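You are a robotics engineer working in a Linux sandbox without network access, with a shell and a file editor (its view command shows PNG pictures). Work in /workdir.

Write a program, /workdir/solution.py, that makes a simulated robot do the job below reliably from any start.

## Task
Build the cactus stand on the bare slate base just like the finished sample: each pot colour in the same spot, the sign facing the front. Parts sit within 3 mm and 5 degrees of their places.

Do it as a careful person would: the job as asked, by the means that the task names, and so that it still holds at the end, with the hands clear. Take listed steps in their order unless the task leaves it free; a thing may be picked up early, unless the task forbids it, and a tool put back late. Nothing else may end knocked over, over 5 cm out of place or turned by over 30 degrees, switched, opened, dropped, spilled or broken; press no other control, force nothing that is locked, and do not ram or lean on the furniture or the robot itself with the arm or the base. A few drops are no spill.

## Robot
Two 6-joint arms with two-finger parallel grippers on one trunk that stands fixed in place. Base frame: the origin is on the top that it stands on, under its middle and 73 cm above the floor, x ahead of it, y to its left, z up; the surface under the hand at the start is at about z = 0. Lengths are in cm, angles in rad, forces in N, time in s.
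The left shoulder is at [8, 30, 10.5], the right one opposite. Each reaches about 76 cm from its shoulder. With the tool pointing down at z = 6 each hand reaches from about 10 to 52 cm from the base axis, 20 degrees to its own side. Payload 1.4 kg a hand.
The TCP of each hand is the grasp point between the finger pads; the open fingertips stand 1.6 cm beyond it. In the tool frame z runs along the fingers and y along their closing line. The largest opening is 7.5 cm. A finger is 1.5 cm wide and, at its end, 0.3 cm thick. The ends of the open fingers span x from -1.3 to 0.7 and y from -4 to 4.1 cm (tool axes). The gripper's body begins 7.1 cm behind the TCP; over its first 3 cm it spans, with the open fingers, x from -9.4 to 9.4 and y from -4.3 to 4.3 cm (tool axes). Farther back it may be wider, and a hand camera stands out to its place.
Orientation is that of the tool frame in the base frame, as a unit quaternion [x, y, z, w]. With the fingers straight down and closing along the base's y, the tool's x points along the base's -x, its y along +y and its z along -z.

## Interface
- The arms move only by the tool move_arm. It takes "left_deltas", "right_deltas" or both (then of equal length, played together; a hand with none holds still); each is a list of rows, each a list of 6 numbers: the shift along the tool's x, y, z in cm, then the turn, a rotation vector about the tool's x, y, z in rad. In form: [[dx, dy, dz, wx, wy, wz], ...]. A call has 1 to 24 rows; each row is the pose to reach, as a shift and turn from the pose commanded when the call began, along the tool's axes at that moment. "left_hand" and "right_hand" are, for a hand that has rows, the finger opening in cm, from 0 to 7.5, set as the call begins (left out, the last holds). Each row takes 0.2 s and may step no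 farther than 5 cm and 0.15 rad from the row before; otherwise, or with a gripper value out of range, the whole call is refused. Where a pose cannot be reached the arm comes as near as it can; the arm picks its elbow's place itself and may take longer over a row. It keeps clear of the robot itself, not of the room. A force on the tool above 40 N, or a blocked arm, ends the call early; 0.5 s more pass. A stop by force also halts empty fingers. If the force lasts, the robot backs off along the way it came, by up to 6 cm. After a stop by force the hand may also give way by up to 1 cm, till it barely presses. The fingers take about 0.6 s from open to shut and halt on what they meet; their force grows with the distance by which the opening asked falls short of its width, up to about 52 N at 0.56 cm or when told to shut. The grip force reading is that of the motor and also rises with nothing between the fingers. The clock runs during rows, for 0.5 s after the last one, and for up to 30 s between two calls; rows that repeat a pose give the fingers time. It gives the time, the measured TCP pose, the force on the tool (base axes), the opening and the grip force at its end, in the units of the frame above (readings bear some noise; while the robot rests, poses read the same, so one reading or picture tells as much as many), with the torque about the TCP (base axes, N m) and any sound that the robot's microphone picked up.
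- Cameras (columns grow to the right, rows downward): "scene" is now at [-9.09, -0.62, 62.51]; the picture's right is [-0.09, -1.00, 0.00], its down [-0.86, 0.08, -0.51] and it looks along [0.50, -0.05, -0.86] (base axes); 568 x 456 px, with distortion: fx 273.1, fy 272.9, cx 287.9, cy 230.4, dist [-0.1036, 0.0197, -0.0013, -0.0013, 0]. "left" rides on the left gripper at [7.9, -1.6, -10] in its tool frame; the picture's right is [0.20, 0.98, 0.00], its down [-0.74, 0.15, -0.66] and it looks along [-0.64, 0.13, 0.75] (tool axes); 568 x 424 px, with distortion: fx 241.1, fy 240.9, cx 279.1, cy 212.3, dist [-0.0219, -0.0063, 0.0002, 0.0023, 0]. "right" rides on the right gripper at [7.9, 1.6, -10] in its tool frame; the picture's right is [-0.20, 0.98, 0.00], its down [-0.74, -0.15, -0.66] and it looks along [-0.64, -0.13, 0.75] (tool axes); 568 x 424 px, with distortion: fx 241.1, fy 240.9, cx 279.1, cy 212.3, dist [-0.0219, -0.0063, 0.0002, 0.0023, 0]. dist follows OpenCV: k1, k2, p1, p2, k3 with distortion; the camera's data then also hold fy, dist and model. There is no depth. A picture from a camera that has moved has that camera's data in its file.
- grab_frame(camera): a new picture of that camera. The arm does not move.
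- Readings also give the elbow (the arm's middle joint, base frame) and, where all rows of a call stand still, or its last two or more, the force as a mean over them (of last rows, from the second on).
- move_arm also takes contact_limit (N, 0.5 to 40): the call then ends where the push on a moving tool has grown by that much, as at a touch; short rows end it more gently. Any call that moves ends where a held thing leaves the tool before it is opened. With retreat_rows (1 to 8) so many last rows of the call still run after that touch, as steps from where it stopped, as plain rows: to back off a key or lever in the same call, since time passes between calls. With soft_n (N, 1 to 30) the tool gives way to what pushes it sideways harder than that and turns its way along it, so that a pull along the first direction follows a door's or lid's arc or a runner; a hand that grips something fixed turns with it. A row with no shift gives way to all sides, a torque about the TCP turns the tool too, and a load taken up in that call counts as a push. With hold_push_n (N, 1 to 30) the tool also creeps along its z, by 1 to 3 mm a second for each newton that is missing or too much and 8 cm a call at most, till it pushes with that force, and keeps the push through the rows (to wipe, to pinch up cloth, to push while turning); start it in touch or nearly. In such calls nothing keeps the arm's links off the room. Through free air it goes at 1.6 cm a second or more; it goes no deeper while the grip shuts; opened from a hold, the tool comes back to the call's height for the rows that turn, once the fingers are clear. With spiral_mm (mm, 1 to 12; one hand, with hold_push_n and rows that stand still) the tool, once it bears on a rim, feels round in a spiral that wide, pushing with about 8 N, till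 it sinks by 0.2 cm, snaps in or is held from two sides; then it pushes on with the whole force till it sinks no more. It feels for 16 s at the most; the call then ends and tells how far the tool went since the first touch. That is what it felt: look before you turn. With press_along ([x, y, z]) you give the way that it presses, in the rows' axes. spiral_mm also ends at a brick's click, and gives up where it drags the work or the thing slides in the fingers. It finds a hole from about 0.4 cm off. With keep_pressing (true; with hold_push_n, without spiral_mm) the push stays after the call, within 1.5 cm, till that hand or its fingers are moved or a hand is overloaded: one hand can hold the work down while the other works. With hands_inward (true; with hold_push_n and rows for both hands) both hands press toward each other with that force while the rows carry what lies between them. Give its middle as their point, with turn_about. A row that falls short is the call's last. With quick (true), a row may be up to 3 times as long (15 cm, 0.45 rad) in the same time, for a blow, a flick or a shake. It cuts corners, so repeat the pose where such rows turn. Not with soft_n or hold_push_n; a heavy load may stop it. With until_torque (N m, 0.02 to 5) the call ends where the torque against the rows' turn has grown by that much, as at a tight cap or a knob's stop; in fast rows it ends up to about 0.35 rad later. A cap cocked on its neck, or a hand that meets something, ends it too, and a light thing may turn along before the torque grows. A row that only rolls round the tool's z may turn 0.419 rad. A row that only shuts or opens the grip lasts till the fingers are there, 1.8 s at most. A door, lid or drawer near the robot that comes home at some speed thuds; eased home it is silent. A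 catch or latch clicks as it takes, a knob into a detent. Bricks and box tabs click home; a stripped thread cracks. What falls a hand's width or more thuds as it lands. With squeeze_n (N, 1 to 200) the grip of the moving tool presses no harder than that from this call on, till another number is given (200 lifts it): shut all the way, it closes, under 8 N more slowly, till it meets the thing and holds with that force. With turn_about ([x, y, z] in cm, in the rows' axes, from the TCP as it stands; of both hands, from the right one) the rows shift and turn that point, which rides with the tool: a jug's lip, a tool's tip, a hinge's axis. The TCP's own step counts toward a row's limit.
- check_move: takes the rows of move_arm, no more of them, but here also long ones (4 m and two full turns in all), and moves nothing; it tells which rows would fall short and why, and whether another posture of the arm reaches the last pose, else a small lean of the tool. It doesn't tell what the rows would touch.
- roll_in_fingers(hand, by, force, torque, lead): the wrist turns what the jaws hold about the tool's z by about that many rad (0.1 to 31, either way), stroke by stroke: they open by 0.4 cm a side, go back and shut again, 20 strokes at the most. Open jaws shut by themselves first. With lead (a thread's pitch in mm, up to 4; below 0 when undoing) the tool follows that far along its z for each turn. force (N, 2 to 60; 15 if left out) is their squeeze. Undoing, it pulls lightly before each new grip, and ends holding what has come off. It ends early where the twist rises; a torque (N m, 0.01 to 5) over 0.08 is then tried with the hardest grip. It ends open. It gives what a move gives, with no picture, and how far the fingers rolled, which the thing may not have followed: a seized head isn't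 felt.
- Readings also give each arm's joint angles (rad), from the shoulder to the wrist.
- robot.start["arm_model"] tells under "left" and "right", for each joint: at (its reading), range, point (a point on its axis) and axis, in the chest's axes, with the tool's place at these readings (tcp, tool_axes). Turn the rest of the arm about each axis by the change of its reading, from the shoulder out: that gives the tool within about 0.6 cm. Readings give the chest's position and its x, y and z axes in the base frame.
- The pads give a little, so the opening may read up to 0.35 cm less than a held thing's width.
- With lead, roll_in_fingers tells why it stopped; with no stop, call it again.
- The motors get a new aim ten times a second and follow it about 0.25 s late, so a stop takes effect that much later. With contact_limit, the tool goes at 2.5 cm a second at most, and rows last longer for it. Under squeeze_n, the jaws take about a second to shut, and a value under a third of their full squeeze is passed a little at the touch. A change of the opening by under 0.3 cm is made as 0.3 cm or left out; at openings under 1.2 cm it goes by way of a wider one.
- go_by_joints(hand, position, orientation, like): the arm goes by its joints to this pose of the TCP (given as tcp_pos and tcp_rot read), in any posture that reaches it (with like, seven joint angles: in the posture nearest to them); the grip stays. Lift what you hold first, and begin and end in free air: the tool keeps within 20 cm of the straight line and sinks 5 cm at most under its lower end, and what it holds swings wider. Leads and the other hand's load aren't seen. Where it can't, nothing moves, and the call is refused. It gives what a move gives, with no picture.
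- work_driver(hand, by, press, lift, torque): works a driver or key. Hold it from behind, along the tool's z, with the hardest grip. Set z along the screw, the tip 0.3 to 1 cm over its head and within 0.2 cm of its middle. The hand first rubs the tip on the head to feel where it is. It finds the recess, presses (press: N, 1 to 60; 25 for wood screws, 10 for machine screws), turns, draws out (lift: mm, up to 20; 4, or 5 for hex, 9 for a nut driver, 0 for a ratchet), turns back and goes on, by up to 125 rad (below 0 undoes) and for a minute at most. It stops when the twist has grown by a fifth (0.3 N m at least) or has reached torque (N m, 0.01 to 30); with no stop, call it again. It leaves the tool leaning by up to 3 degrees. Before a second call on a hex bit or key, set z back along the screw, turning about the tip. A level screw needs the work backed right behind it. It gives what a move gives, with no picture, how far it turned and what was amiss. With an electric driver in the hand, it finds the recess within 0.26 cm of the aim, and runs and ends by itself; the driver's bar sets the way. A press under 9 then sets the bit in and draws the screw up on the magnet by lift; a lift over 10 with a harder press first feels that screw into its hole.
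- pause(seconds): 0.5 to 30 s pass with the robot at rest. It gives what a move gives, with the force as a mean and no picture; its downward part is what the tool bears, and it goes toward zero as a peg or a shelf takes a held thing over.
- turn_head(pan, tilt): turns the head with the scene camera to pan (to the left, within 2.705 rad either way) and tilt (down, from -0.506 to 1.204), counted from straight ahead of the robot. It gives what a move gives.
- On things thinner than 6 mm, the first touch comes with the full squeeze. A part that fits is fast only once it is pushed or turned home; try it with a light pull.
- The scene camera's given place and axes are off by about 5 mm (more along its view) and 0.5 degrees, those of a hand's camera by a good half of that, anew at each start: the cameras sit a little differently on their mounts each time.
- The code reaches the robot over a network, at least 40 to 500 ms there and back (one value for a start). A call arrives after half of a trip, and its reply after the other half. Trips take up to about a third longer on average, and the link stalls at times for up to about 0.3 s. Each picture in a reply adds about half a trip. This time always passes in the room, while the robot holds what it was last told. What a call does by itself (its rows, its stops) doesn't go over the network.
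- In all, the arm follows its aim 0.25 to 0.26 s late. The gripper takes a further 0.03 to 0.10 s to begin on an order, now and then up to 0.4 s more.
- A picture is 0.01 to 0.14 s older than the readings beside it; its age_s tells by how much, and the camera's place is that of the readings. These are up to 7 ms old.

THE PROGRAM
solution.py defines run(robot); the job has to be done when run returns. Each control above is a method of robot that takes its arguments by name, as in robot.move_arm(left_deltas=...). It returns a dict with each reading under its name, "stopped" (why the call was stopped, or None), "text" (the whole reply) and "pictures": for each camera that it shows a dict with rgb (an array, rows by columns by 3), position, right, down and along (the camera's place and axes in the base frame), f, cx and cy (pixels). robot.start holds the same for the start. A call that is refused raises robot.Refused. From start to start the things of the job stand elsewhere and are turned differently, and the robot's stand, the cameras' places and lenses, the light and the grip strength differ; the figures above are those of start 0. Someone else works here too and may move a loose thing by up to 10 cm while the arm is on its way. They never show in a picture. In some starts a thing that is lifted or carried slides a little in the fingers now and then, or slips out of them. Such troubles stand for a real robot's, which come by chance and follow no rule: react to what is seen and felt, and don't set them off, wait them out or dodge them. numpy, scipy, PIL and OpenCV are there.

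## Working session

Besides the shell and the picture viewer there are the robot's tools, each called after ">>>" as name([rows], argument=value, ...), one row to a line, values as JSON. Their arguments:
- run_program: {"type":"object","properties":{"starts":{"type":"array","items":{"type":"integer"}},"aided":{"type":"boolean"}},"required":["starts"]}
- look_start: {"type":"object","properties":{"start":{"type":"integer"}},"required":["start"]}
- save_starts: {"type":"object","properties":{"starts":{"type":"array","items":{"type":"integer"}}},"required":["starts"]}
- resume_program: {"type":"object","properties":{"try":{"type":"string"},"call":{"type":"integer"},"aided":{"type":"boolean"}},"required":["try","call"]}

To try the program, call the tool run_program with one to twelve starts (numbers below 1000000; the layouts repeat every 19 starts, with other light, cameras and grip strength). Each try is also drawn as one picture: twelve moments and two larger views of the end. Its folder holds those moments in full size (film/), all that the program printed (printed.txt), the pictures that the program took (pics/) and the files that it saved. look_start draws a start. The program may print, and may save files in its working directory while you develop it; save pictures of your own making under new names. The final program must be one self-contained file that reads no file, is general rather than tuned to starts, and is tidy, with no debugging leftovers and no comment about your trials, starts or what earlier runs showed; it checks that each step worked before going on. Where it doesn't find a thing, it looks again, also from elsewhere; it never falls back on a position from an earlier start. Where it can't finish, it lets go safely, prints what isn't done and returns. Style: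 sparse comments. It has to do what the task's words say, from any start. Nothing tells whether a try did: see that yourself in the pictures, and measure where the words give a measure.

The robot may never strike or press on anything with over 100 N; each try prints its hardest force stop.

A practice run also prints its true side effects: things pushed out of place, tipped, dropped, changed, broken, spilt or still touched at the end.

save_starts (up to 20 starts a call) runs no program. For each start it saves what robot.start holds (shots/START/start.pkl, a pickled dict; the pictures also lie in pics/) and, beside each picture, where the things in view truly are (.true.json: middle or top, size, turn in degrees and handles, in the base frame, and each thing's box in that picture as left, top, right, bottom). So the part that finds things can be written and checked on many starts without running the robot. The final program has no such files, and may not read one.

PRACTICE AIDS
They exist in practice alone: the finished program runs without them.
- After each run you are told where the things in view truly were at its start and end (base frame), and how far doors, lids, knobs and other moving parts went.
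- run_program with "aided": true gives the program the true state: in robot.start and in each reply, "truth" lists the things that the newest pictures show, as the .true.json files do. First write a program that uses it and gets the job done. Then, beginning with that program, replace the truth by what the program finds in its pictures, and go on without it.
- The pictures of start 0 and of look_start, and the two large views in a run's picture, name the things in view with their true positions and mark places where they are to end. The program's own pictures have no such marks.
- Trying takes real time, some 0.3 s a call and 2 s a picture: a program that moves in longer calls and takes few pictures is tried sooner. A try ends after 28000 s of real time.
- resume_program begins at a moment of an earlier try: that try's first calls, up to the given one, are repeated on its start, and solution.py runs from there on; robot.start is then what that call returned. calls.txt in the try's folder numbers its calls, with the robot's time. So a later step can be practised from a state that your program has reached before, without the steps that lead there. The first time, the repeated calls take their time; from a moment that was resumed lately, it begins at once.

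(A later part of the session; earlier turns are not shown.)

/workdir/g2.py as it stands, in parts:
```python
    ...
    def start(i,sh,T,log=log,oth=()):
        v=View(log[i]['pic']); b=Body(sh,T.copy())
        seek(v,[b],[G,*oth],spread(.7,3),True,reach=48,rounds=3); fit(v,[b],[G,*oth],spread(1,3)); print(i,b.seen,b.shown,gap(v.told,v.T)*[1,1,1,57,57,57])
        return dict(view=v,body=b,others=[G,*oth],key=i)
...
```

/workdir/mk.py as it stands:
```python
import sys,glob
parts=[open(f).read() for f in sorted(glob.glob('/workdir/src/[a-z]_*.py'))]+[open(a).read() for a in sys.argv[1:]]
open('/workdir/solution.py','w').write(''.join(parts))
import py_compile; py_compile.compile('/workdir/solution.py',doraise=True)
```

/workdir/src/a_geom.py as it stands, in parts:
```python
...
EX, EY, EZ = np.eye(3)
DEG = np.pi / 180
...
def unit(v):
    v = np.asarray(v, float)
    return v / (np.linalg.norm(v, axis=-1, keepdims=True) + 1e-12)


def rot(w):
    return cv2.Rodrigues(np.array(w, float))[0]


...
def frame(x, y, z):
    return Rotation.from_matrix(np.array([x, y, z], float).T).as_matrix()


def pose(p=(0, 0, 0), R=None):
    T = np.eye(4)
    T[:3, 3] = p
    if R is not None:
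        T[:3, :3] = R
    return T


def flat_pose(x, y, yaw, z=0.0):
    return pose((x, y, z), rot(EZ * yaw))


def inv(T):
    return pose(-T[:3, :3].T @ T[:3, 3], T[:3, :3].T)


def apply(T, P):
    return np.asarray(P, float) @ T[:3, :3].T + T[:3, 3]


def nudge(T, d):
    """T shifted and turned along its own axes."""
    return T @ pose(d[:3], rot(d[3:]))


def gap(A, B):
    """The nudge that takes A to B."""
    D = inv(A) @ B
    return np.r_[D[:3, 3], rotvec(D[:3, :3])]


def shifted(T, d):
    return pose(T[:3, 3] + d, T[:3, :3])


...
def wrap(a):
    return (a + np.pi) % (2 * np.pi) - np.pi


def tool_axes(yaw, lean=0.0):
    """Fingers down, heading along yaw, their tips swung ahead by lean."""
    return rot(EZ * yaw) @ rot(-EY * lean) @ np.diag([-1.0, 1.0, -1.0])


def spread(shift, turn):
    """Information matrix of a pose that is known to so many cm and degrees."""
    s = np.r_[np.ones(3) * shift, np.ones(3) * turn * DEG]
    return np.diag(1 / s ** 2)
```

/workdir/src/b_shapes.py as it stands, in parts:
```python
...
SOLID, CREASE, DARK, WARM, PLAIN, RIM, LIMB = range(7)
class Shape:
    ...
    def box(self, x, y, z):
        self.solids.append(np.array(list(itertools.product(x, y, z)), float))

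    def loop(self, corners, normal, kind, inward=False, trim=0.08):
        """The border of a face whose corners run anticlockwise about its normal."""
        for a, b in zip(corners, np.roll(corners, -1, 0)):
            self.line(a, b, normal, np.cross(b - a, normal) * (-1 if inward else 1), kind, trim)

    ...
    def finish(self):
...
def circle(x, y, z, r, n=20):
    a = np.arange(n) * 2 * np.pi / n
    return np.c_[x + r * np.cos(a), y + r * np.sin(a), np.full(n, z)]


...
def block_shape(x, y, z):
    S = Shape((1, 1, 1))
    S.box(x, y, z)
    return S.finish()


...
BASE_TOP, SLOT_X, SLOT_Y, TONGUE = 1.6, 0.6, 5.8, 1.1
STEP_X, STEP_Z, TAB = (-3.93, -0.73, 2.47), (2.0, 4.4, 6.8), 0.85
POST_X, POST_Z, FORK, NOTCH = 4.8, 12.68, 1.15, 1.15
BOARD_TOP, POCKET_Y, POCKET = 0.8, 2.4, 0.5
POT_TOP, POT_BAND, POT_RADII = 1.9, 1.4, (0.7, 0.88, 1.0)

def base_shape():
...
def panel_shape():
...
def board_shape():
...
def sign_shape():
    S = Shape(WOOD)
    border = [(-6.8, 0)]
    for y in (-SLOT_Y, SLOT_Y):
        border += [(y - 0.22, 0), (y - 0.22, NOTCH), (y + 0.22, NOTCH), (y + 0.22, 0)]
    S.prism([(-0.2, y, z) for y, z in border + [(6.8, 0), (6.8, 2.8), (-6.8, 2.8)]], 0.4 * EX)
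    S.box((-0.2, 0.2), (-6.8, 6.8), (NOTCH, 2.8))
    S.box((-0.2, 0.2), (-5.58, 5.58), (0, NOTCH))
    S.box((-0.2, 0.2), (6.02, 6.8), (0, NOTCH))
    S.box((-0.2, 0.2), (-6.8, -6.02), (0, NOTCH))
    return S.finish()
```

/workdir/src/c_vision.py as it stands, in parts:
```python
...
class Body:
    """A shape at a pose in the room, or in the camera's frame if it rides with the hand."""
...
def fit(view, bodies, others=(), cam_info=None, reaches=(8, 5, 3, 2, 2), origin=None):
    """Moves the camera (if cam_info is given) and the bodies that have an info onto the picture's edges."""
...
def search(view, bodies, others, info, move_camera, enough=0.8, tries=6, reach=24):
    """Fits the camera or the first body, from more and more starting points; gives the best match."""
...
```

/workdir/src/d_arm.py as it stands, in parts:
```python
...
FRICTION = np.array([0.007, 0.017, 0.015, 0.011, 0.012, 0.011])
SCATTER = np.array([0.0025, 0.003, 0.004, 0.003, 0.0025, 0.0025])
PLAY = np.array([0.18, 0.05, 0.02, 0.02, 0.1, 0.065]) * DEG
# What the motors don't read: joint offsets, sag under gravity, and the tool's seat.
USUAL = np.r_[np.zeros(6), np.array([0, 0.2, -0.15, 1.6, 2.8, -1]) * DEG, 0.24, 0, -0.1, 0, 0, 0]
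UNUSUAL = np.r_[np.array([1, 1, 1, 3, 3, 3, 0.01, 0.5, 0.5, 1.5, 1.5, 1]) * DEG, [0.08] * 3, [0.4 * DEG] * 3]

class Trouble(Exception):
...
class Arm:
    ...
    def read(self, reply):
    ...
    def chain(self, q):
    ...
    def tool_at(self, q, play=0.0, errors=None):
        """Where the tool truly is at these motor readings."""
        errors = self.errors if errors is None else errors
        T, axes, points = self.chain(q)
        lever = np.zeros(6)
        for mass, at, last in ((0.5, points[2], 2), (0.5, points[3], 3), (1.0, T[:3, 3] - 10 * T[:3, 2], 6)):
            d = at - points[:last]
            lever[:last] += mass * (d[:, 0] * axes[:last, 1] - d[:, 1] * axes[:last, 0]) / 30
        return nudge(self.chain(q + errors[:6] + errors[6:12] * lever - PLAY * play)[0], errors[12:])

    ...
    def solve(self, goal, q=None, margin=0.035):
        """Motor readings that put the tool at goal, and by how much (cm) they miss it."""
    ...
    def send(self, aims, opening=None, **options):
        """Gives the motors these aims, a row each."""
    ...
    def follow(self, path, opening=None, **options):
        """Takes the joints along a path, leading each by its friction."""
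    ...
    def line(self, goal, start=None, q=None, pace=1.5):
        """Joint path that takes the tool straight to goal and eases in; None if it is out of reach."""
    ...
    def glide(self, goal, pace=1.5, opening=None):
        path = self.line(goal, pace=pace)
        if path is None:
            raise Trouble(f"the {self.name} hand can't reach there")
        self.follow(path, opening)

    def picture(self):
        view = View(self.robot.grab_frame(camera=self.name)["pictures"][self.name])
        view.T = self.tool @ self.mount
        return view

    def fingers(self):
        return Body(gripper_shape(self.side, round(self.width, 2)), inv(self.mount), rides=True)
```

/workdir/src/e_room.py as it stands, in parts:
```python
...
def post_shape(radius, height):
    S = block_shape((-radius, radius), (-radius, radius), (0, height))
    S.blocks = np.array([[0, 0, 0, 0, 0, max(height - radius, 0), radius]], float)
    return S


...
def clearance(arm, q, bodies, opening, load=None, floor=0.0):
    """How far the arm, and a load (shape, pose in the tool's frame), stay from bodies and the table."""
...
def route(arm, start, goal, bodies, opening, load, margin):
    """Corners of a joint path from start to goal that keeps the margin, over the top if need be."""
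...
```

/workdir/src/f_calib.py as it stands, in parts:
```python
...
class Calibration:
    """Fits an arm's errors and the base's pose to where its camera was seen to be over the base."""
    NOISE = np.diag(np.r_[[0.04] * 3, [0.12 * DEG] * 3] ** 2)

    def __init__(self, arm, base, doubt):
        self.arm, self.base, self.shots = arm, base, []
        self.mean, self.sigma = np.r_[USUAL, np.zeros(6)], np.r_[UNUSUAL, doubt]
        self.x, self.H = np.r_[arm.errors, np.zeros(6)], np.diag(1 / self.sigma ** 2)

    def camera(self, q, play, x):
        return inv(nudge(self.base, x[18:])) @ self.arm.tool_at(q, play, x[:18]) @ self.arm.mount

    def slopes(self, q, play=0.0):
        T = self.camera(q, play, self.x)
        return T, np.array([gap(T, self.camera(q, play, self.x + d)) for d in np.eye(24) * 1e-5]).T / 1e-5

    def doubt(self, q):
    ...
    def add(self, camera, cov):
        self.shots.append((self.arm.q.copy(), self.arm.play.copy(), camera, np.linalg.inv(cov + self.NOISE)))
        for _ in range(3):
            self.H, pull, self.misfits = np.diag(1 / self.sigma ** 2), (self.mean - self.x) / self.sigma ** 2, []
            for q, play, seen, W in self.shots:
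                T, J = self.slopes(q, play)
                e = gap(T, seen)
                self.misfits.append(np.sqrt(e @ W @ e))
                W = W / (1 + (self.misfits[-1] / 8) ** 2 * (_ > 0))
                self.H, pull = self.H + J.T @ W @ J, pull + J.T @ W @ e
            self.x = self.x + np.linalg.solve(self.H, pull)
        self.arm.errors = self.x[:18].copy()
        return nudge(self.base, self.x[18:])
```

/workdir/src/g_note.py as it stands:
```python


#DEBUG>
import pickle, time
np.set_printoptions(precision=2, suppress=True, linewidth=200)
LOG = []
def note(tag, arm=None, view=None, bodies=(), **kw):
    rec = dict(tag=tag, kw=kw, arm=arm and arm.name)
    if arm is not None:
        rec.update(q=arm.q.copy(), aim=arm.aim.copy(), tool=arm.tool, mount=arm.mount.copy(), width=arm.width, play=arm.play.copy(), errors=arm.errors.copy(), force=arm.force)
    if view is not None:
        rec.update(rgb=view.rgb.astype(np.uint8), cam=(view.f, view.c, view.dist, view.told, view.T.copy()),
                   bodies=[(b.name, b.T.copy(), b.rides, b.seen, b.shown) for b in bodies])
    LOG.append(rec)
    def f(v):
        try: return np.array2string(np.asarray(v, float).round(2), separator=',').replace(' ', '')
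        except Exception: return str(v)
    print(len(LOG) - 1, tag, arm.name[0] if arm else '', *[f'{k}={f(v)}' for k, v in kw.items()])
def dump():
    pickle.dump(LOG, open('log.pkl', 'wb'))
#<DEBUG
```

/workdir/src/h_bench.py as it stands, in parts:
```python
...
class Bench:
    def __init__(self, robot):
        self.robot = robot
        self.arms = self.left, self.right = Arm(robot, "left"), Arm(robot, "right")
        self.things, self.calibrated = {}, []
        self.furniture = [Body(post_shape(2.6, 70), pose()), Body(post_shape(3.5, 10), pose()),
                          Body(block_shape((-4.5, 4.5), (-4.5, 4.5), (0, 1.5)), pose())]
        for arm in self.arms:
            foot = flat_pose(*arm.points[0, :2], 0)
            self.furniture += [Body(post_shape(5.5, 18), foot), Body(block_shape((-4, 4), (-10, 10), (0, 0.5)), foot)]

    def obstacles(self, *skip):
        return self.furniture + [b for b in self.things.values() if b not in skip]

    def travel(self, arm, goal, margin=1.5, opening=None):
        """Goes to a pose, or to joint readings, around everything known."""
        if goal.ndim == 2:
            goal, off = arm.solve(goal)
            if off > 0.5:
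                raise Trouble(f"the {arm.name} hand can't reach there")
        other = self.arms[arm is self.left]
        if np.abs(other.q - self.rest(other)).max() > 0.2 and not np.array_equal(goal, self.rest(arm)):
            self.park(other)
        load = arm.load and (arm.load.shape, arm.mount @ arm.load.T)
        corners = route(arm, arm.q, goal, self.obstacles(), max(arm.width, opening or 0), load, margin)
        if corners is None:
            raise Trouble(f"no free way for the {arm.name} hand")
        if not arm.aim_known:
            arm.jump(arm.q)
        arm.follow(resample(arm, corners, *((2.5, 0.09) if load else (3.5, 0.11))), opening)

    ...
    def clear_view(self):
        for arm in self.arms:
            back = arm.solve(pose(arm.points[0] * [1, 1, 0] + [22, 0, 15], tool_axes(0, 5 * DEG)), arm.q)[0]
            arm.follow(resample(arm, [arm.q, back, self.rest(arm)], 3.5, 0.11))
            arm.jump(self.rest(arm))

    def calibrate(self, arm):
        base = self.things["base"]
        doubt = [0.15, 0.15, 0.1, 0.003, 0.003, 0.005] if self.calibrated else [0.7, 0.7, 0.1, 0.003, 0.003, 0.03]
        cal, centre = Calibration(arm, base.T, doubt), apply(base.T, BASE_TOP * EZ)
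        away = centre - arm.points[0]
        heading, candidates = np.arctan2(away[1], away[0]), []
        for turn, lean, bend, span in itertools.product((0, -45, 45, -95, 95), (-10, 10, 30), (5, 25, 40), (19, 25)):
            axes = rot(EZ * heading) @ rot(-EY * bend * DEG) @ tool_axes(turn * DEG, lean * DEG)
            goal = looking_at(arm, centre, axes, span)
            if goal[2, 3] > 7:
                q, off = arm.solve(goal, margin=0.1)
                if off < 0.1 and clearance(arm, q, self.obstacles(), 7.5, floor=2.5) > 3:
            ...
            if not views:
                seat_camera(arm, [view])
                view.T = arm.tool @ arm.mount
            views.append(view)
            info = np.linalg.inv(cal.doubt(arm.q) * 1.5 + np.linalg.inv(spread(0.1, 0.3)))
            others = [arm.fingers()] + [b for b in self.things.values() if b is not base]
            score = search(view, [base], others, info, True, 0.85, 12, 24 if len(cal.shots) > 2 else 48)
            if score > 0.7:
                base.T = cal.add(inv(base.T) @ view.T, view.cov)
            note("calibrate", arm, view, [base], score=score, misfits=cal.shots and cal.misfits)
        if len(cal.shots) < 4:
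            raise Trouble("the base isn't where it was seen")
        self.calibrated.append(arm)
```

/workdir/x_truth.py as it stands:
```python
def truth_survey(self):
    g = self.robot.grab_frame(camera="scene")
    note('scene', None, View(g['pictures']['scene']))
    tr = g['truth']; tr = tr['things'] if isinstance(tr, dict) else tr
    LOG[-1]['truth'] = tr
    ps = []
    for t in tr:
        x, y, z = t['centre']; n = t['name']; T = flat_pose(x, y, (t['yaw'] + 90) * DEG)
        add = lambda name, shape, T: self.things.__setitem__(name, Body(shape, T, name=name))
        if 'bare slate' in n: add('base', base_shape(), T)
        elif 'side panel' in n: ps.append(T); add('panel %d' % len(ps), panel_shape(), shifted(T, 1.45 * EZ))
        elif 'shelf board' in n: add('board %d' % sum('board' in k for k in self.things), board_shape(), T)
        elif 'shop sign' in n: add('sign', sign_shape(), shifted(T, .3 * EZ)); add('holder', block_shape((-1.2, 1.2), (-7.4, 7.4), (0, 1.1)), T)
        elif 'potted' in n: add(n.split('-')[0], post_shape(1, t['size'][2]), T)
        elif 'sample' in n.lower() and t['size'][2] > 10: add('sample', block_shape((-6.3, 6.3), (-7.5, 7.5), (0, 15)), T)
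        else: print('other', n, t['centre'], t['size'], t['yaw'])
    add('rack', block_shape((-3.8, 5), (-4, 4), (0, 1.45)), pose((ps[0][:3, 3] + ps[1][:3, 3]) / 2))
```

View /workdir/tmp/a.png

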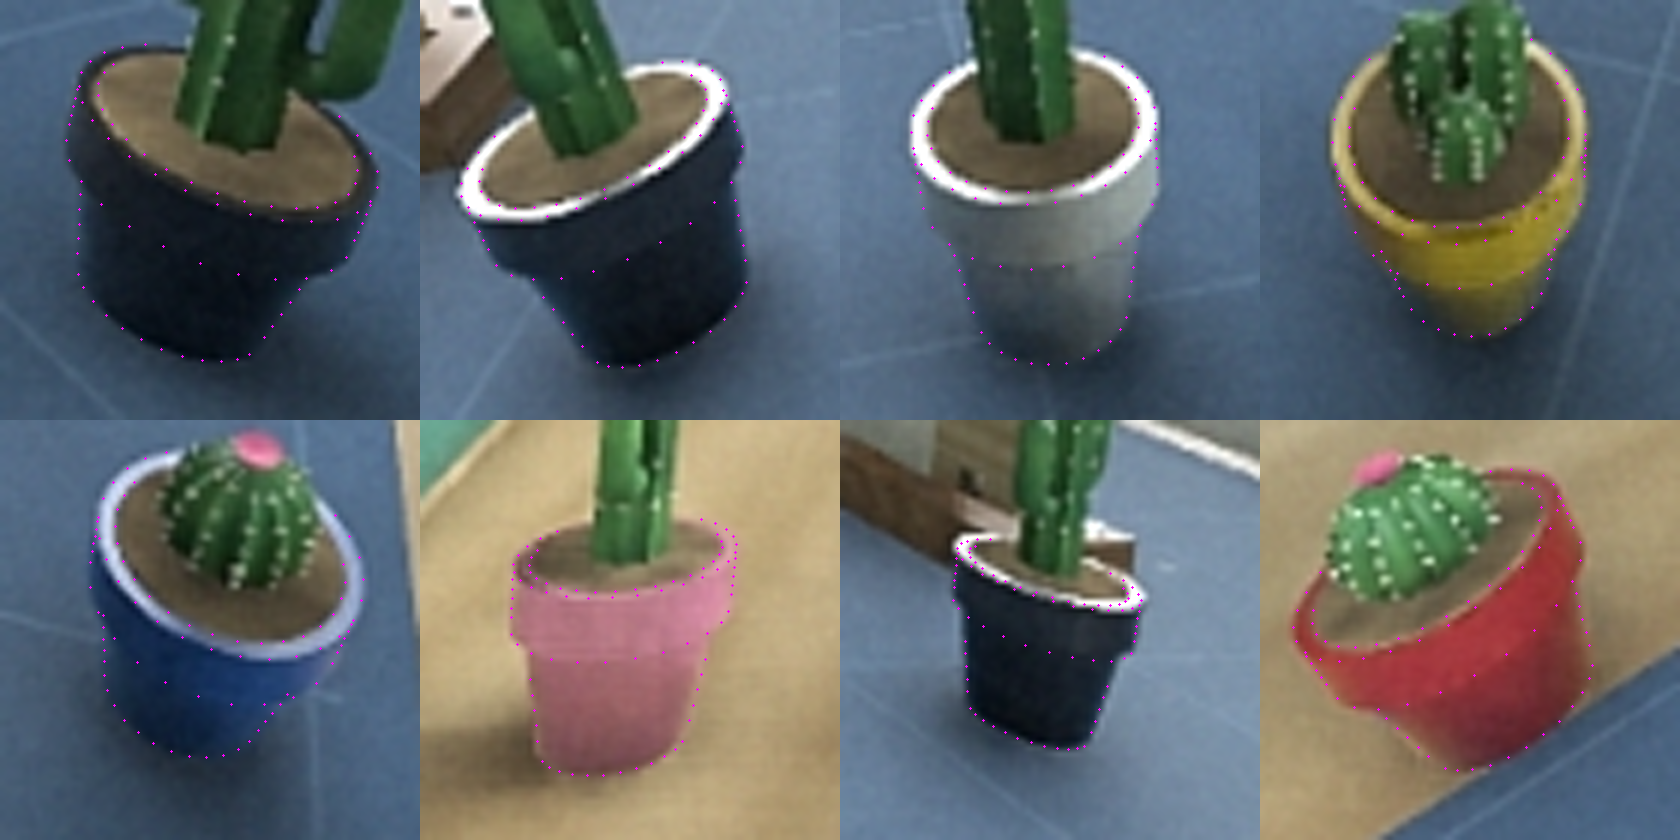

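```bash
cd /workdir; python - <<'E'
s=open('src/b_shapes.py').read()
s=s.replace("POST_X, POST_Z, FORK, NOTCH = 4.8, 12.68, 1.15, 1.15","POST_X, POST_Z, FORK, NOTCH = 4.8, 12.68, 1.15, 1.0")
s=s.replace("POT_TOP, POT_BAND, POT_RADII = 1.9, 1.4, (0.7, 0.88, 1.0)","POT_TOP, POT_BAND, PLANT_TOP = 1.98, 1.33, 4.6")
s=s.replace('''    S.box((-0.2, 0.2), (-6.8, 6.8), (NOTCH, 2.8))
''','''    S.loop(np.array([(-0.2, 5, 0.2), (-0.2, -5, 0.2), (-0.2, -5, 2.6), (-0.2, 5, 2.6)]), -EX, WARM)
    S.box((-0.2, 0.2), (-6.8, 6.8), (NOTCH, 2.8))
''')
s+='''

class PotShape(Shape):
    """A round pot: its outline depends on where it is seen from."""
    WALLS = ((0, 0.68, POT_BAND, 0.88), (POT_BAND, 1.0, POT_TOP, 1.02))

    def __init__(self):
        super().__init__((1, 1, 1), 0.12)
        self.solids = [np.vstack([circle(0, 0, z0, r0 - 0.02, 12), circle(0, 0, z1, r1 - 0.02, 12)])
                       for z0, r0, z1, r1 in self.WALLS]
        self.solids.append(np.vstack([circle(0, 0, POT_TOP, 0.55, 8), circle(0, 0, PLANT_TOP, 0.55, 8)]))
        self.finish()
        self.blocks = np.array([[0, 0, 0.9, 0, 0, PLANT_TOP - 0.8, 1.0]])

    def points(self, eye):
        facing, P, D, out = np.arctan2(eye[1], eye[0]), [], [], []
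        for r, z, half in ((0.68, 0, 1.25), (1.0, POT_BAND, 1.4), (1.02, POT_TOP, 2.4), (0.885, POT_TOP, 2.1)):
            for a in facing + np.linspace(-half, half, int(2 * half * r / self.step)):
                n = np.array([np.cos(a), np.sin(a), 0])
                P.append(r * n + z * EZ), D.append(np.cross(EZ, n)), out.append(n)
        for z0, r0, z1, r1 in self.WALLS:
            k = (r1 - r0) / (z1 - z0)
            half = np.arccos(np.clip((r0 + k * (eye[2] - z0)) / np.hypot(*eye[:2]), -1, 1))
            for a, z in itertools.product((facing - half, facing + half), np.arange(z0 + 0.1, z1 - 0.05, self.step)):
                n = np.array([np.cos(a), np.sin(a), 0])
                P.append((r0 + k * (z - z0)) * n + z * EZ), D.append(unit(k * n + EZ)), out.append(n)
        P = np.array(P)
        return P, np.array(D), unit(eye - P), np.array(out), np.full(len(P), PLAIN), np.zeros((len(P), 2))


BASE, PANEL, BOARD, SIGN, POT = base_shape(), panel_shape(), board_shape(), sign_shape(), PotShape()
'''
open('src/b_shapes.py','w').write(s)

s=open('src/d_arm.py').read()
s=s.replace('''    def picture(self):''','''    def error(self, goal, where):
        """The shift and turn that would bring the tool to goal, at the pose where and along its axes."""
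        return gap(where, goal @ inv(self.tool) @ where)

    def correct(self, error, where, tolerance):
        """One small step, by those joints that do more good than their jerks do harm."""
        _, axes, points = self.chain(self.q)
        R = where[:3, :3]
        J = np.hstack([np.cross(axes, where[:3, 3] - points) @ R, axes @ R]).T / tolerance[:, None]
        e, noise = error / tolerance, (J ** 2).sum(0) * SCATTER ** 2
        best = (np.inf, None)
        for used in itertools.product((False, True), repeat=6):
            used, step = np.array(used), np.zeros(6)
            if used.any():
                A = J[:, used]
                step[used] = np.linalg.solve(A.T @ A + 100 * np.eye(used.sum()), A.T @ e)
                free = np.clip(self.q + step, self.limits[:, 0] + 0.02, self.limits[:, 1] - 0.02) - self.q
                step = np.where(used, free, 0)
                best = min(best, (((e - J @ step) ** 2).sum() + noise[used].sum(), step), key=lambda b: b[0])
        way, before = np.sign(best[1]), self.q
        step = best[1] + PLAY * (way - self.play) * np.abs(way)
        self.send([before + step + way * self.friction])
        lag = (self.aim - self.q) * way
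        learn = np.where((self.q - before) * way > 0.001, 0.2, 0.6) * np.abs(way)
        self.friction = np.clip(self.friction + learn * (lag - self.friction), 0.6 * FRICTION, 1.6 * FRICTION)
        STEPS.append((self.name, step, self.q - before, self.aim - before))  #DEBUG

    def settle(self, goal, where, tolerance, steps=8):
        """Brings the tool to goal within tolerance (cm and degrees, at the pose where)."""
        tolerance = np.array(tolerance, float) * [1, 1, 1, DEG, DEG, DEG]
        for k in range(steps + 1):
            error = self.error(goal, where)
            size = np.abs(error / tolerance).max()
            if size < 1 + 0.08 * k or k == steps:
                note("settle", self, k=k, e=error * [1, 1, 1, 57, 57, 57])  #DEBUG
                return size
            self.correct(error, where, tolerance)

    def grip(self, opening, **options):
        self.send([self.q], opening, **options)

    def picture(self):''')
open('src/d_arm.py','w').write(s)

s=open('src/g_note.py').read()
s=s.replace("LOG = []","LOG = []; STEPS = []").replace("pickle.dump(LOG, open('log.pkl', 'wb'))","pickle.dump(LOG, open('log.pkl', 'wb')); pickle.dump(STEPS, open('steps.pkl', 'wb'))")
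s=s.replace("for b in bodies])","for b in bodies], load=arm and arm.load and (arm.load.name, arm.load.T.copy()))")
open('src/g_note.py','w').write(s)

s=open('src/h_bench.py').read()
s=s.replace('''        self.furniture = [Body(post_shape(2.6, 70), pose()), Body(post_shape(3.5, 10), pose()),
                          Body(block_shape((-4.5, 4.5), (-4.5, 4.5), (0, 1.5)), pose())]''','''        self.furniture = [Body(post_shape(2.6, 70), pose()), Body(post_shape(4.2, 8), pose())]''')
s=s.replace('''                base.T = cal.add(inv(base.T) @ view.T, view.cov)''','''                cal.add(inv(base.T) @ view.T, view.cov)''')
s=s.replace('''        doubt = [0.15, 0.15, 0.1, 0.003, 0.003, 0.005] if self.calibrated else [0.7, 0.7, 0.1, 0.003, 0.003, 0.03]
        cal, centre = Calibration(arm, base.T, doubt), apply(base.T, BASE_TOP * EZ)''','''        cal, centre = Calibration(arm, base.T), apply(base.T, BASE_TOP * EZ)''')
s=s.replace("def travel(self, arm, goal, margin=1.5, opening=None):","def travel(self, arm, goal, margin=1.5, opening=None, skip=()):").replace("route(arm, arm.q, goal, self.obstacles(),","route(arm, arm.q, goal, self.obstacles(*skip),")
open('src/h_bench.py','w').write(s)

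s=open('src/f_calib.py').read()
s=s.replace('''    """Fits an arm's errors and the base's pose to where its camera was seen to be over the base."""''','''    """Fits an arm's errors to where its camera was seen to be over the base."""''')
s=s.replace('''    def __init__(self, arm, base, doubt):
        self.arm, self.base, self.shots = arm, base, []
        self.mean, self.sigma = np.r_[USUAL, np.zeros(6)], np.r_[UNUSUAL, doubt]
        self.x, self.H = np.r_[arm.errors, np.zeros(6)], np.diag(1 / self.sigma ** 2)

    def camera(self, q, play, x):
        return inv(nudge(self.base, x[18:])) @ self.arm.tool_at(q, play, x[:18]) @ self.arm.mount

    def slopes(self, q, play=0.0):
        T = self.camera(q, play, self.x)
        return T, np.array([gap(T, self.camera(q, play, self.x + d)) for d in np.eye(24) * 1e-5]).T / 1e-5
''','''    def __init__(self, arm, base):
        self.arm, self.base, self.shots, self.H = arm, base.copy(), [], np.diag(1 / UNUSUAL ** 2)

    def slopes(self, q, play=0.0):
        T, *near = [inv(self.base) @ self.arm.tool_at(q, play, self.arm.errors + d) @ self.arm.mount
                    for d in np.eye(25, 24, -1) * 1e-5]
        return T, np.array([gap(T, N) for N in near]).T / 1e-5
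''')
s=s.replace('''        for _ in range(3):
            self.H, pull, self.misfits = np.diag(1 / self.sigma ** 2), (self.mean - self.x) / self.sigma ** 2, []''','''        for again in (0, 1, 1):
            self.H, pull, self.misfits = np.diag(1 / UNUSUAL ** 2), (USUAL - self.arm.errors) / UNUSUAL ** 2, []''').replace("(_ > 0)","again")
s=s.replace('''            self.x = self.x + np.linalg.solve(self.H, pull)
        self.arm.errors = self.x[:18].copy()
        return nudge(self.base, self.x[18:])
''','''            self.arm.errors = self.arm.errors + np.linalg.solve(self.H, pull)
''')
open('src/f_calib.py','w').write(s)
s=open('src/d_arm.py').read()
s=s.replace('''# What the motors don't read: joint offsets, sag under gravity, and the tool's seat.
USUAL = np.r_[np.zeros(6), np.array([0, 0.2, -0.15, 1.6, 2.8, -1]) * DEG, 0.24, 0, -0.1, 0, 0, 0]
UNUSUAL = np.r_[np.array([1, 1, 1, 3, 3, 3, 0.01, 0.5, 0.5, 1.5, 1.5, 1]) * DEG, [0.08] * 3, [0.4 * DEG] * 3]''','''# What the motors don't read: joint offsets, sag under gravity, the tool's seat and the foot's seat.
USUAL = np.r_[np.zeros(6), np.array([0, 0.2, -0.15, 1.6, 2.8, -1]) * DEG, 0.24, 0, -0.1, np.zeros(9)]
UNUSUAL = np.r_[np.array([1, 1, 1, 3, 3, 3, 0.01, 0.5, 0.5, 1.5, 1.5, 1]) * DEG, [0.08] * 3, [0.4 * DEG] * 3,
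                0.6, 0.6, 0.08, 0.002, 0.002, 0.015]''')
s=s.replace('''        return nudge(self.chain(q + errors[:6] + errors[6:12] * lever - PLAY * play)[0], errors[12:])''','''        T = self.chain(q + errors[:6] + errors[6:12] * lever - PLAY * play)[0]
        return pose(errors[18:21], rot(errors[21:])) @ nudge(T, errors[12:18])''')
open('src/d_arm.py','w').write(s)
s=open('x_truth.py').read()
s=s.replace("base_shape()","BASE").replace("panel_shape()","PANEL").replace("board_shape()","BOARD").replace("sign_shape()","SIGN").replace("post_shape(1, t['size'][2])","POT").replace("(-7.4, 7.4), (0, 1.1)","(-7.8, 7.8), (0, 0.85)")
s=s.replace("    ps = []\n","    ps = []; g2 = [t for t in self.robot.start['truth'] if t['name'] not in [u['name'] for u in tr]]; tr = tr + g2\n")
open('x_truth.py','w').write(s)
E
cat > src/k_job.py <<'E'


# ---------------------------------------------------------------- taking and placing

class Kind:
    """How a kind of part is held and put in place."""

    def __init__(self, shape, across, width, opening, tip, leans, depth, entry, take, put, squeeze):
        self.shape, self.across, self.width, self.opening, self.tip = shape, across, width, opening, np.array(tip)
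        self.leans, self.depth, self.entry, self.squeeze = leans, depth, np.array(entry, float), squeeze
        self.take, self.put = take, put

    def grasps(self):
        """Poses of the tool in the part's frame, each with a cost."""
        for rank, lean in enumerate(np.array(self.leans) * DEG):
            for yaw in (0,) if self.across == 1 else (np.pi / 2, -np.pi / 2):
                axes = tool_axes(yaw, lean)
                yield 0.3 * rank, pose(self.tip + 0.55 * abs(np.sin(lean)) * EZ - 1.6 * axes[:, 2], axes)

    def held(self, loose=1.0):
        """How well its pose in the fingers is known: tightly along their closing line."""
        axis = np.arange(3) == self.across
        return spread(np.where(axis, 0.04, 0.12 * loose), np.where(axis, 1.5 * loose, 0.7))


KINDS = {
    PANEL: Kind(PANEL, 1, 0.4, 2.4, (0.6, 0, 3.4), (20, 27, 13, 34, 41), TONGUE, (SLOT_X, 0, -TONGUE),
                (0.25, 0.1, 0.25, 1.2, 1.5, 1.2), (0.05, 0.04, 0.15, 1.2, 0.7, 0.4), 200),
    BOARD: Kind(BOARD, 0, 3.0, 4.6, (0, 0, 0.14), (14, 20, 7, 26, 0, 33, -8, 40, 47), TAB, (0, 0, 0),
                (0.2, 0.3, 0.06, 1.5, 1.0, 2.0), (0.05, 0.04, 0.15, 0.7, 1.2, 0.35), 200),
    SIGN: Kind(SIGN, 0, 0.4, 2.0, (0, 0, 1.1), (20, 26, 14, 32, 38), FORK + NOTCH, (0, 0, 0),
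               (0.1, 0.25, 0.15, 1.2, 1.2, 1.2), (0.05, 0.04, 0.15, 0.7, 1.2, 0.35), 200),
    POT: Kind(POT, 1, 2.0, 3.8, (0, 0, 0.95), (24, 19, 29, 14), POCKET, (0, 0, 0),
              (0.1, 0.12, 0.12, 1.5, 1.5, 6), (0.06, 0.06, 0.12, 1.5, 1.5, 6), 20),
}


def backed(T, span):
    """The tool's pose drawn back and up by span."""
    return shifted(T, span * unit(EZ - T[:3, 2]))


class Job(Bench):
    def __init__(self, robot):
        super().__init__(robot)
        self.built = {}

    @property
    def base(self):
        return self.things["base"]

    def seat(self, place):
        """Where the part for this place belongs, by the parts that bear it."""
        what, *at = place
        if what == "panel":
            return nudge(self.base.T, [0, at[0] * SLOT_Y, BASE_TOP, 0, 0, 0])
        if what == "pot":
            board = self.built["board", at[0]].T
            side = at[1] * np.sign(board[:3, 1] @ self.base.T[:3, 1])
            return pose(apply(board, (0, side * POCKET_Y, BOARD_TOP - POCKET)), self.base.T[:3, :3])
        x, z, up = (STEP_X[at[0]], STEP_Z[at[0]], TAB) if what == "board" else \
            (POST_X, POST_Z - FORK - NOTCH, FORK + NOTCH)
        left, right = (apply(self.built["panel", side].T, (x, 0, z + up)) for side in (1, -1))
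        upright = self.base.T[:3, 2]
        ahead = unit(np.cross(left - right, upright))
        return pose((left + right) / 2 - up * upright, frame(ahead, np.cross(upright, ahead), upright))

    def stance(self, arm, goal, kind, lift, skip):
        """Cost of working at this pose, up to lift above it; None if it can't be done."""
        q, cost, worst = None, 0, 9
        for rise in (0, lift):
            q, off = arm.solve(shifted(goal, rise * EZ), q)
            if off > 0.05:
                return None
            spare = np.minimum(q - arm.limits[:, 0], arm.limits[:, 1] - q)
            cost += 1.5 * (np.maximum(0, 1 - spare / 0.15) ** 2).sum() + 2 * max(0, 1 - q[2] / 0.8)
            worst = min(worst, clearance(arm, q, self.obstacles(*skip), kind.opening, floor=-2))
        return None if worst < 0.15 else cost + 4 * max(0, 1 - worst / 1.2) ** 2

    def plans(self, part, place):
        """Ways to bring a part to a place, the best first: (cost, arm, grasp, turn at the part, turn at the place)."""
        kind, seat, found = KINDS[part.shape], self.seat(place), []
        for arm, (cost, grasp) in itertools.product(self.arms, kind.grasps()):
            def best(T, turns, lift, price):
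                costs = [(self.stance(arm, T @ flat_pose(0, 0, turn) @ grasp, kind, lift, [part]), turn)
                         for turn in turns]
                return min([(c + price * abs(wrap(turn)), turn) for c, turn in costs if c is not None], default=None)

            if part.shape is POT:
                away = part.T[:3, 3] - arm.points[0]
                part.T = flat_pose(*part.T[:2, 3], np.arctan2(away[1], away[0]), part.T[2, 3])
                put = best(seat, np.array([0, 15, -15, 30, -30]) * DEG, kind.depth + 0.6, 1.0)
                take = put and best(part.T, np.arange(-120, 121, 20) * DEG, 1.0, 0.5)
            else:
                put = best(seat, [0], kind.depth + 0.6, 0)
                take = put and best(part.T, [0, np.pi] if part.shape is BOARD else [0], kind.depth + 0.4, 0)
            if take:
                at = part.T @ flat_pose(0, 0, take[1])
                found.append((cost + put[0] + take[0] + (0 if arm in self.calibrated else 0.5), arm, grasp, at, put[1]))
        return sorted(found, key=lambda plan: plan[0])

    def watch_part(self, arm, part, doubt):
        """Finds a loose part near where it should be; doubt is 1 for a first look."""
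        view = arm.picture()
        before, others = part.T.copy(), [arm.fingers()] + [b for b in self.things.values() if b is not part]
        turn = 0.01 if part.shape is POT else 0.3 + 3 * doubt
        tilt = 0.1 if part.shape is POT else 0.5
        lean = 0.5 + 1.5 * doubt if part.shape is PANEL else tilt
        info = spread([0.1 + 0.6 * doubt, 0.1 + 0.6 * doubt, 0.1 + 0.15 * doubt], [lean, tilt, turn])
        score = search(view, [part], others, info, False, 0.8, 6 if doubt > 0.5 else 1, 40 if doubt > 0.5 else 14)
        note("part " + part.name, arm, view, [part], score=score, d=gap(before, part.T) * [1, 1, 1, 57, 57, 57], n=part.shown)  #DEBUG
        part.info = None
        if score < 0.55:
            part.T = before
        return score >= 0.55

    def take(self, arm, part, grasp):
        kind = KINDS[part.shape]
        for span, doubt in ((7.0, 1.0), (2.5, 0.15)):
            self.travel(arm, arm.solve(backed(part.T @ grasp, span))[0], 1.5 * doubt + 0.3, kind.opening)
            if not self.watch_part(arm, part, doubt):
                raise Trouble(f"the {part.name} isn't where it was")
        tip = pose(apply(part.T, kind.tip), part.T[:3, :3])
        arm.glide(backed(part.T @ grasp, 0.4), 0.8)
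        arm.settle(backed(part.T @ grasp, 0.3), tip, np.array(kind.take) * [1, 1, 3, 1, 1, 1], 4)
        self.watch_part(arm, part, 0.05)
        arm.settle(part.T @ grasp, tip, kind.take)
        within = inv(arm.tool) @ part.T
        arm.grip(0, squeeze_n=kind.squeeze)
        note("grip", arm, w=arm.width, e=gap(inv(grasp), within) * [1, 1, 1, 57, 57, 57], f=arm.force)  #DEBUG
        if not -0.38 < arm.width - kind.width < 0.2:
            arm.grip(kind.opening)
            arm.glide(backed(arm.tool, 2.5))
            raise Trouble(f"the {part.name} wasn't gripped")
        closing = within[:3, kind.across] * np.sign(within[1, kind.across])
        tip = apply(within, kind.tip)
        within = pose(tip * [1, 0, 1], rot(np.cross(closing, EY))) @ pose(-tip) @ within
        del self.things[part.name]
        arm.load = Body(part.shape, inv(arm.mount) @ within, rides=True, name=part.name)
        arm.glide(shifted(arm.tool, (1.5 if part.shape is PANEL else 1.0) * EZ), 0.5)
        self.watch_load(arm, arm.picture())

    def watch_load(self, arm, view):
        load, kind = arm.load, KINDS[arm.load.shape]
        before, others = load.T.copy(), [arm.fingers()] + list(self.things.values())
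        score = search(view, [load], others, kind.held(), False, 0.75, 0)
        if score < 0.75:
            load.T = before.copy()
            score = search(view, [load], others, kind.held(5), False, 0.75, 5, 40)
        note("load", arm, view, [load], score=score, d=gap(before, load.T) * [1, 1, 1, 57, 57, 57], n=load.shown, w=arm.width)  #DEBUG
        load.info = None
        if score < 0.5:
            load.T = before
        return score >= 0.5

    def watch_stand(self, arm, doubt):
        """Finds the stand, and the part in the hand, in one picture."""
        view = arm.picture()
        if arm.load:
            self.watch_load(arm, view)
        told, before = view.T.copy(), self.base.T
        stand = [self.base] + list(self.built.values())
        frame_parts = [b for b in stand if b.shape is not POT]
        others = [arm.fingers()] + [b for b in self.things.values() if b not in frame_parts] + [arm.load] * bool(arm.load)
        info = spread(0.12 + 0.4 * doubt, 0.3 + 0.7 * doubt)
        score = search(view, frame_parts, others, info, True, 0.75, 5, 32 if doubt > 0.5 else 14)
        if score > 0.55:
            for b in frame_parts[1:]:
                b.info = spread(0.02, [0.6 if b.shape is PANEL else 0.1, 0.1, 0.15]) if b.shape is not BOARD else \
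                    spread([0.03, 0.05, 0.02], 0.2)
            fit(view, frame_parts, others, info, (4, 3, 2), told)
            shift = told @ inv(view.T)
            for b in stand:
                b.T, b.info = shift @ b.T, None
        view.T = told
        note("stand", arm, view, frame_parts, score=score, d=gap(before, self.base.T) * [1, 1, 1, 57, 57, 57], sd=np.sqrt(np.diag(view.cov))[:3],  #DEBUG
             lean=[gap(self.base.T, b.T)[3] / DEG for b in frame_parts if b.shape is PANEL])  #DEBUG
        return score > 0.55

    def put(self, arm, place, turn):
        load = arm.load
        kind = KINDS[load.shape]

        def seat(rise=0.0):
            T = self.seat(place) @ flat_pose(0, 0, turn, rise)
            return T if load.shape is not BOARD or T[:3, 0] @ (arm.tool @ arm.mount @ load.T)[:3, 0] * 0 == 0 else T

        def goal(rise):
            return seat(rise) @ inv(arm.mount @ load.T)

        def entry(rise):
            return seat(rise) @ pose(kind.entry)

        def height():
            return -arm.error(goal(0), entry(0))[2]

        self.travel(arm, arm.solve(goal(kind.depth + 2.0))[0])
        if not self.watch_stand(arm, 1.0):
            raise Trouble("the stand isn't where it was")
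        hover = kind.depth + 0.3
        for attempt in range(4):
            arm.glide(goal(hover + 0.1), 0.7)
            for _ in range(4):
                self.watch_stand(arm, 0.1)
                steps = len(STEPS)
                if arm.settle(goal(hover), entry(hover), np.array(kind.put) * 1.3, 0) < 1:
                    break
                arm.settle(goal(hover), entry(hover), kind.put)
            for rise in (kind.depth - 0.25, kind.depth * 0.3, -0.15):
                arm.follow(arm.line(goal(rise), pace=0.3))
                note("down", arm, want=rise, e=arm.error(goal(0), entry(0)) * [1, 1, 1, 57, 57, 57], f=arm.force)  #DEBUG
            self.watch_stand(arm, 0.1)
            note("in", arm, e=arm.error(goal(0), entry(0)) * [1, 1, 1, 57, 57, 57])  #DEBUG
            if height() < 0.15:
                break
        else:
            raise Trouble(f"the {load.name} doesn't go in")
        part = Body(load.shape, seat(), name=load.name)
        arm.grip(kind.width + 1.2)
        arm.load = None
        self.things[part.name] = self.built[place] = part
        arm.glide(backed(arm.tool, 1.0), 0.5)
        self.travel(arm, arm.solve(backed(arm.tool, 3.0), arm.q)[0], 0.3)
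        self.watch_stand(arm, 0.3)

    def bring(self, parts, place):
        plans = [(plan, part) for part in parts for plan in self.plans(part, place)[:1]]
        if not plans:
            raise Trouble(f"no way to bring a part to {place}")
        (cost, arm, grasp, at, turn), part = min(plans, key=lambda p: p[0][0])
        note(f"plan {place} {part.name}", arm, cost=cost, lean=np.arccos(-grasp[2, 2]) / DEG, turn=turn / DEG)  #DEBUG
        if arm not in self.calibrated:
            self.calibrate(arm)
        part.T = at
        self.take(arm, part, grasp)
        self.put(arm, place, turn)
E
cat > e6.py <<'E'


def run(robot):
    B = Job(robot); T = B.things
    try:
        B.clear_view(); truth_survey(B)
        for A in B.arms: B.calibrate(A); print(A.errors[:12] / DEG, A.errors[12:])
        loose = lambda sh: [b for b in T.values() if b.shape is sh and b not in B.built.values()]
        for side in (1, -1): B.bring([max(loose(PANEL), key=lambda b: b.T[1, 3])], ("panel", side))
        for k in range(3): B.bring(loose(BOARD), ("board", k))
        for k in (2, 1, 0):
            for side in (1, -1): B.bring(loose(POT)[:1], ("pot", k, side))
        B.bring(loose(SIGN), ("sign",))
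    except Trouble as e:
        print('TROUBLE', e)
    finally:
        dump()
E
python mk.py x_truth.py e6.py
```

```text
(no output)
```

>>> run_program(starts=[0], aided=true)

```text
start 0: the program ran to its end; ended at 210 s after 171 calls; force stops 0; side effects: cs side0 is still touched; picture: runs/011_start0/film.png
truly, at the start (base frame, cm): bare slate base middle [25.5, -10.6, 0.8], turned -88.0 degrees; stepped side panel middle [44.8, 9.5, 7.2], turned -90.0 degrees; stepped side panel middle [44.8, 4.5, 7.2], turned -90.0 degrees; plant shelf board middle [8.3, -7.2, 0.4], turned 98.0 degrees; plant shelf board middle [26.4, 5.5, 0.4], turned -59.0 degrees; plant shelf board middle [34.9, 7.5, 0.4], turned -84.0 degrees; red-potted cactus middle [19.4, -23.7, 1.5], turned -116.0 degrees; pink-potted cactus middle [15.0, -17.7, 2.3], turned -87.0 degrees; yellow-potted cactus middle [28.0, -26.0, 1.7], turned -133.0 degrees; blue-potted cactus middle [30.2, -30.9, 1.5], turned -61.0 degrees; black-potted cactus middle [37.3, -18.5, 2.3], turned -165.0 degrees; white-potted cactus middle [35.6, -27.3, 2.0], turned -75.0 degrees; little shop sign middle [41.5, -7.5, 1.7], turned -90.0 degrees; white eaves frame middle [42.3, 25.5, 0.4], turned -90.0 degrees; gold finial middle [41.6, 35.5, 1.3], turned 90.0 degrees; glazed roof middle [27.3, 26.0, 3.2], turned -90.0 degrees
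truly, at the end (base frame, cm): bare slate base middle [25.5, -10.6, 0.8], turned -88.0 degrees; stepped side panel middle [24.8, -4.9, 8.6], turned -88.0 degrees; stepped side panel middle [44.8, 4.5, 7.2], turned -90.0 degrees; plant shelf board middle [8.3, -7.2, 0.4], turned 98.0 degrees; plant shelf board middle [26.4, 5.5, 0.4], turned -59.0 degrees; plant shelf board middle [34.9, 7.5, 0.4], turned -84.0 degrees; red-potted cactus middle [19.4, -23.7, 1.5], turned -116.0 degrees; pink-potted cactus middle [15.0, -17.7, 2.3], turned -87.0 degrees; yellow-potted cactus middle [28.0, -26.0, 1.7], turned -133.0 degrees; blue-potted cactus middle [30.2, -30.9, 1.5], turned -61.0 degrees; black-potted cactus middle [37.3, -18.5, 2.3], turned -165.0 degrees; white-potted cactus middle [35.6, -27.3, 2.0], turned -75.0 degrees; little shop sign middle [41.5, -7.5, 1.7], turned -90.0 degrees; green cactus kit middle [24.3, -43.0, 0.9], turned -88.0 degrees; brown mailer left inner wall middle [10.8, -51.6, 0.2], turned to 0.0 degrees (shut 90.0, open 0.0); orange crate kit middle [32.3, -43.0, 0.9], turned -88.0 degrees
truly, parts that move: brown mailer left inner wall turns from 90 (shut) to 0 (open) degrees: 0 at the start, 0 to 0 on the way, 0 at the end; brown mailer left lid wing turns from 90 (shut) to 0 (open) degrees: 0 at the start, 0 to 0 on the way, 0 at the end; brown mailer left back ear turns from 90 (shut) to 0 (open) degrees: 0 at the start, 0 to 0 on the way, 0 at the end
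e=[-0.03,0.04,0.01,0.5,-0.34,0.19]
79 load l score=0.73 d=[-0.12,-0.02,-0.14,-0.46,2.38,0.06] n=175. w=0.33
80 stand l score=0.99 d=[-0.01,-0.04,0.,-0.14,0.07,0.08] sd=[0.04,0.02,0.02] lean=[]
81 settle l k=0. e=[0.11,0.03,0.17,0.8,-2.66,0.22]
82 settle l k=8. e=[-0.09,0.02,0.09,0.28,-0.94,0.11]
83 load l score=0.73 d=[0.02,-0.,0.01,-0.08,-0.13,-0.03] n=175. w=0.33
84 stand l score=0.99 d=[0.04,0.02,0.01,0.04,-0.02,0.03] sd=[0.04,0.02,0.02] lean=[]
85 settle l k=0. e=[-0.07,0.04,0.09,0.4,-0.83,0.16]
86 settle l k=6. e=[-0.07,0.01,0.1,0.27,-0.83,0.42]
87 down l want=0.85 e=[-0.16,-0.21,-0.8,-0.23,-0.02,-0.07] f=[0.8,1.5,4.9]
88 down l want=0.33 e=[-0.15,-0.18,-0.73,-0.01,0.06,-0.14] f=[1.8,-3.9,7.3]
89 down l want=-0.15 e=[-0.15,-0.15,-0.73,0.36,0.24,-0.14] f=[2.4,-2.9,8.4]
90 load l score=0.66 d=[0.09,0.03,0.3,0.89,-3.23,0.1] n=158. w=0.33
91 stand l score=0.99 d=[-0.03,-0.01,-0.12,0.04,0.04,0.06] sd=[0.03,0.02,0.02] lean=[]
92 in l e=[-0.41,-0.23,-1.16,-0.5,3.5,-0.19]
93 load l score=0.73 d=[0.03,0.02,-0.07,0.14,0.04,-0.03] n=151. w=0.33
94 stand l score=0.99 d=[0.11,0.,0.07,0.04,-0.29,-0.08] sd=[0.04,0.02,0.02] lean=[]
95 settle l k=0. e=[0.43,-0.18,0.48,-0.85,-0.51,0.21]
96 settle l k=6. e=[0.03,-0.,-0.1,-0.09,0.6,-0.05]
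97 load l score=0.79 d=[-0.06,-0.04,-0.08,-0.55,1.2,-0.11] n=173. w=0.33
98 stand l score=0.98 d=[-0.05,0.03,-0.01,0.06,0.05,-0.06] sd=[0.04,0.02,0.02] lean=[]
99 settle l k=0. e=[0.08,0.07,-0.01,0.53,-0.54,-0.]
100 settle l k=3. e=[-0.05,-0.,-0.02,0.41,-0.24,-0.14]
101 load l score=0.72 d=[-0.15,-0.03,-0.17,-0.66,2.94,0.13] n=175. w=0.33
102 stand l score=0.99 d=[-0.1,-0.02,0.01,-0.05,0.18,-0.07] sd=[0.04,0.02,0.02] lean=[]
103 settle l k=0. e=[0.06,0.02,0.18,1.03,-3.,-0.33]
104 settle l k=5. e=[-0.02,0.04,0.04,0.1,-0.81,0.55]
105 load l score=0.72 d=[0.04,0.,0.08,0.17,-1.15,-0.07] n=175. w=0.33
106 stand l score=0.99 d=[0.1,0.01,0.05,-0.09,0.01,0.17] sd=[0.04,0.02,0.02] lean=[]
107 settle l k=0. e=[0.01,0.05,-0.02,-0.16,0.35,0.79]
108 settle l k=6. e=[-0.04,0.02,0.21,-0.38,0.46,0.33]
109 down l want=0.85 e=[0.17,-0.07,-0.81,-0.14,0.02,0.31] f=[0.7,-3.1,4.3]
110 down l want=0.33 e=[0.18,-0.09,-0.77,-0.06,0.05,0.29] f=[1.7,-4.2,7.7]
111 down l want=-0.15 e=[0.15,-0.06,-0.74,0.1,0.11,0.26] f=[0.8,-4.6,9.1]
112 load l score=0.74 d=[0.1,0.04,0.24,0.74,-2.67,0.09] n=137. w=0.33
113 stand l score=0.97 d=[0.07,0.08,-0.12,0.19,-0.09,0.12] sd=[0.03,0.02,0.02] lean=[]
114 in l e=[0.,-0.04,-1.11,-0.45,2.69,0.28]
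TROUBLE the panel 1 doesn't go in
```

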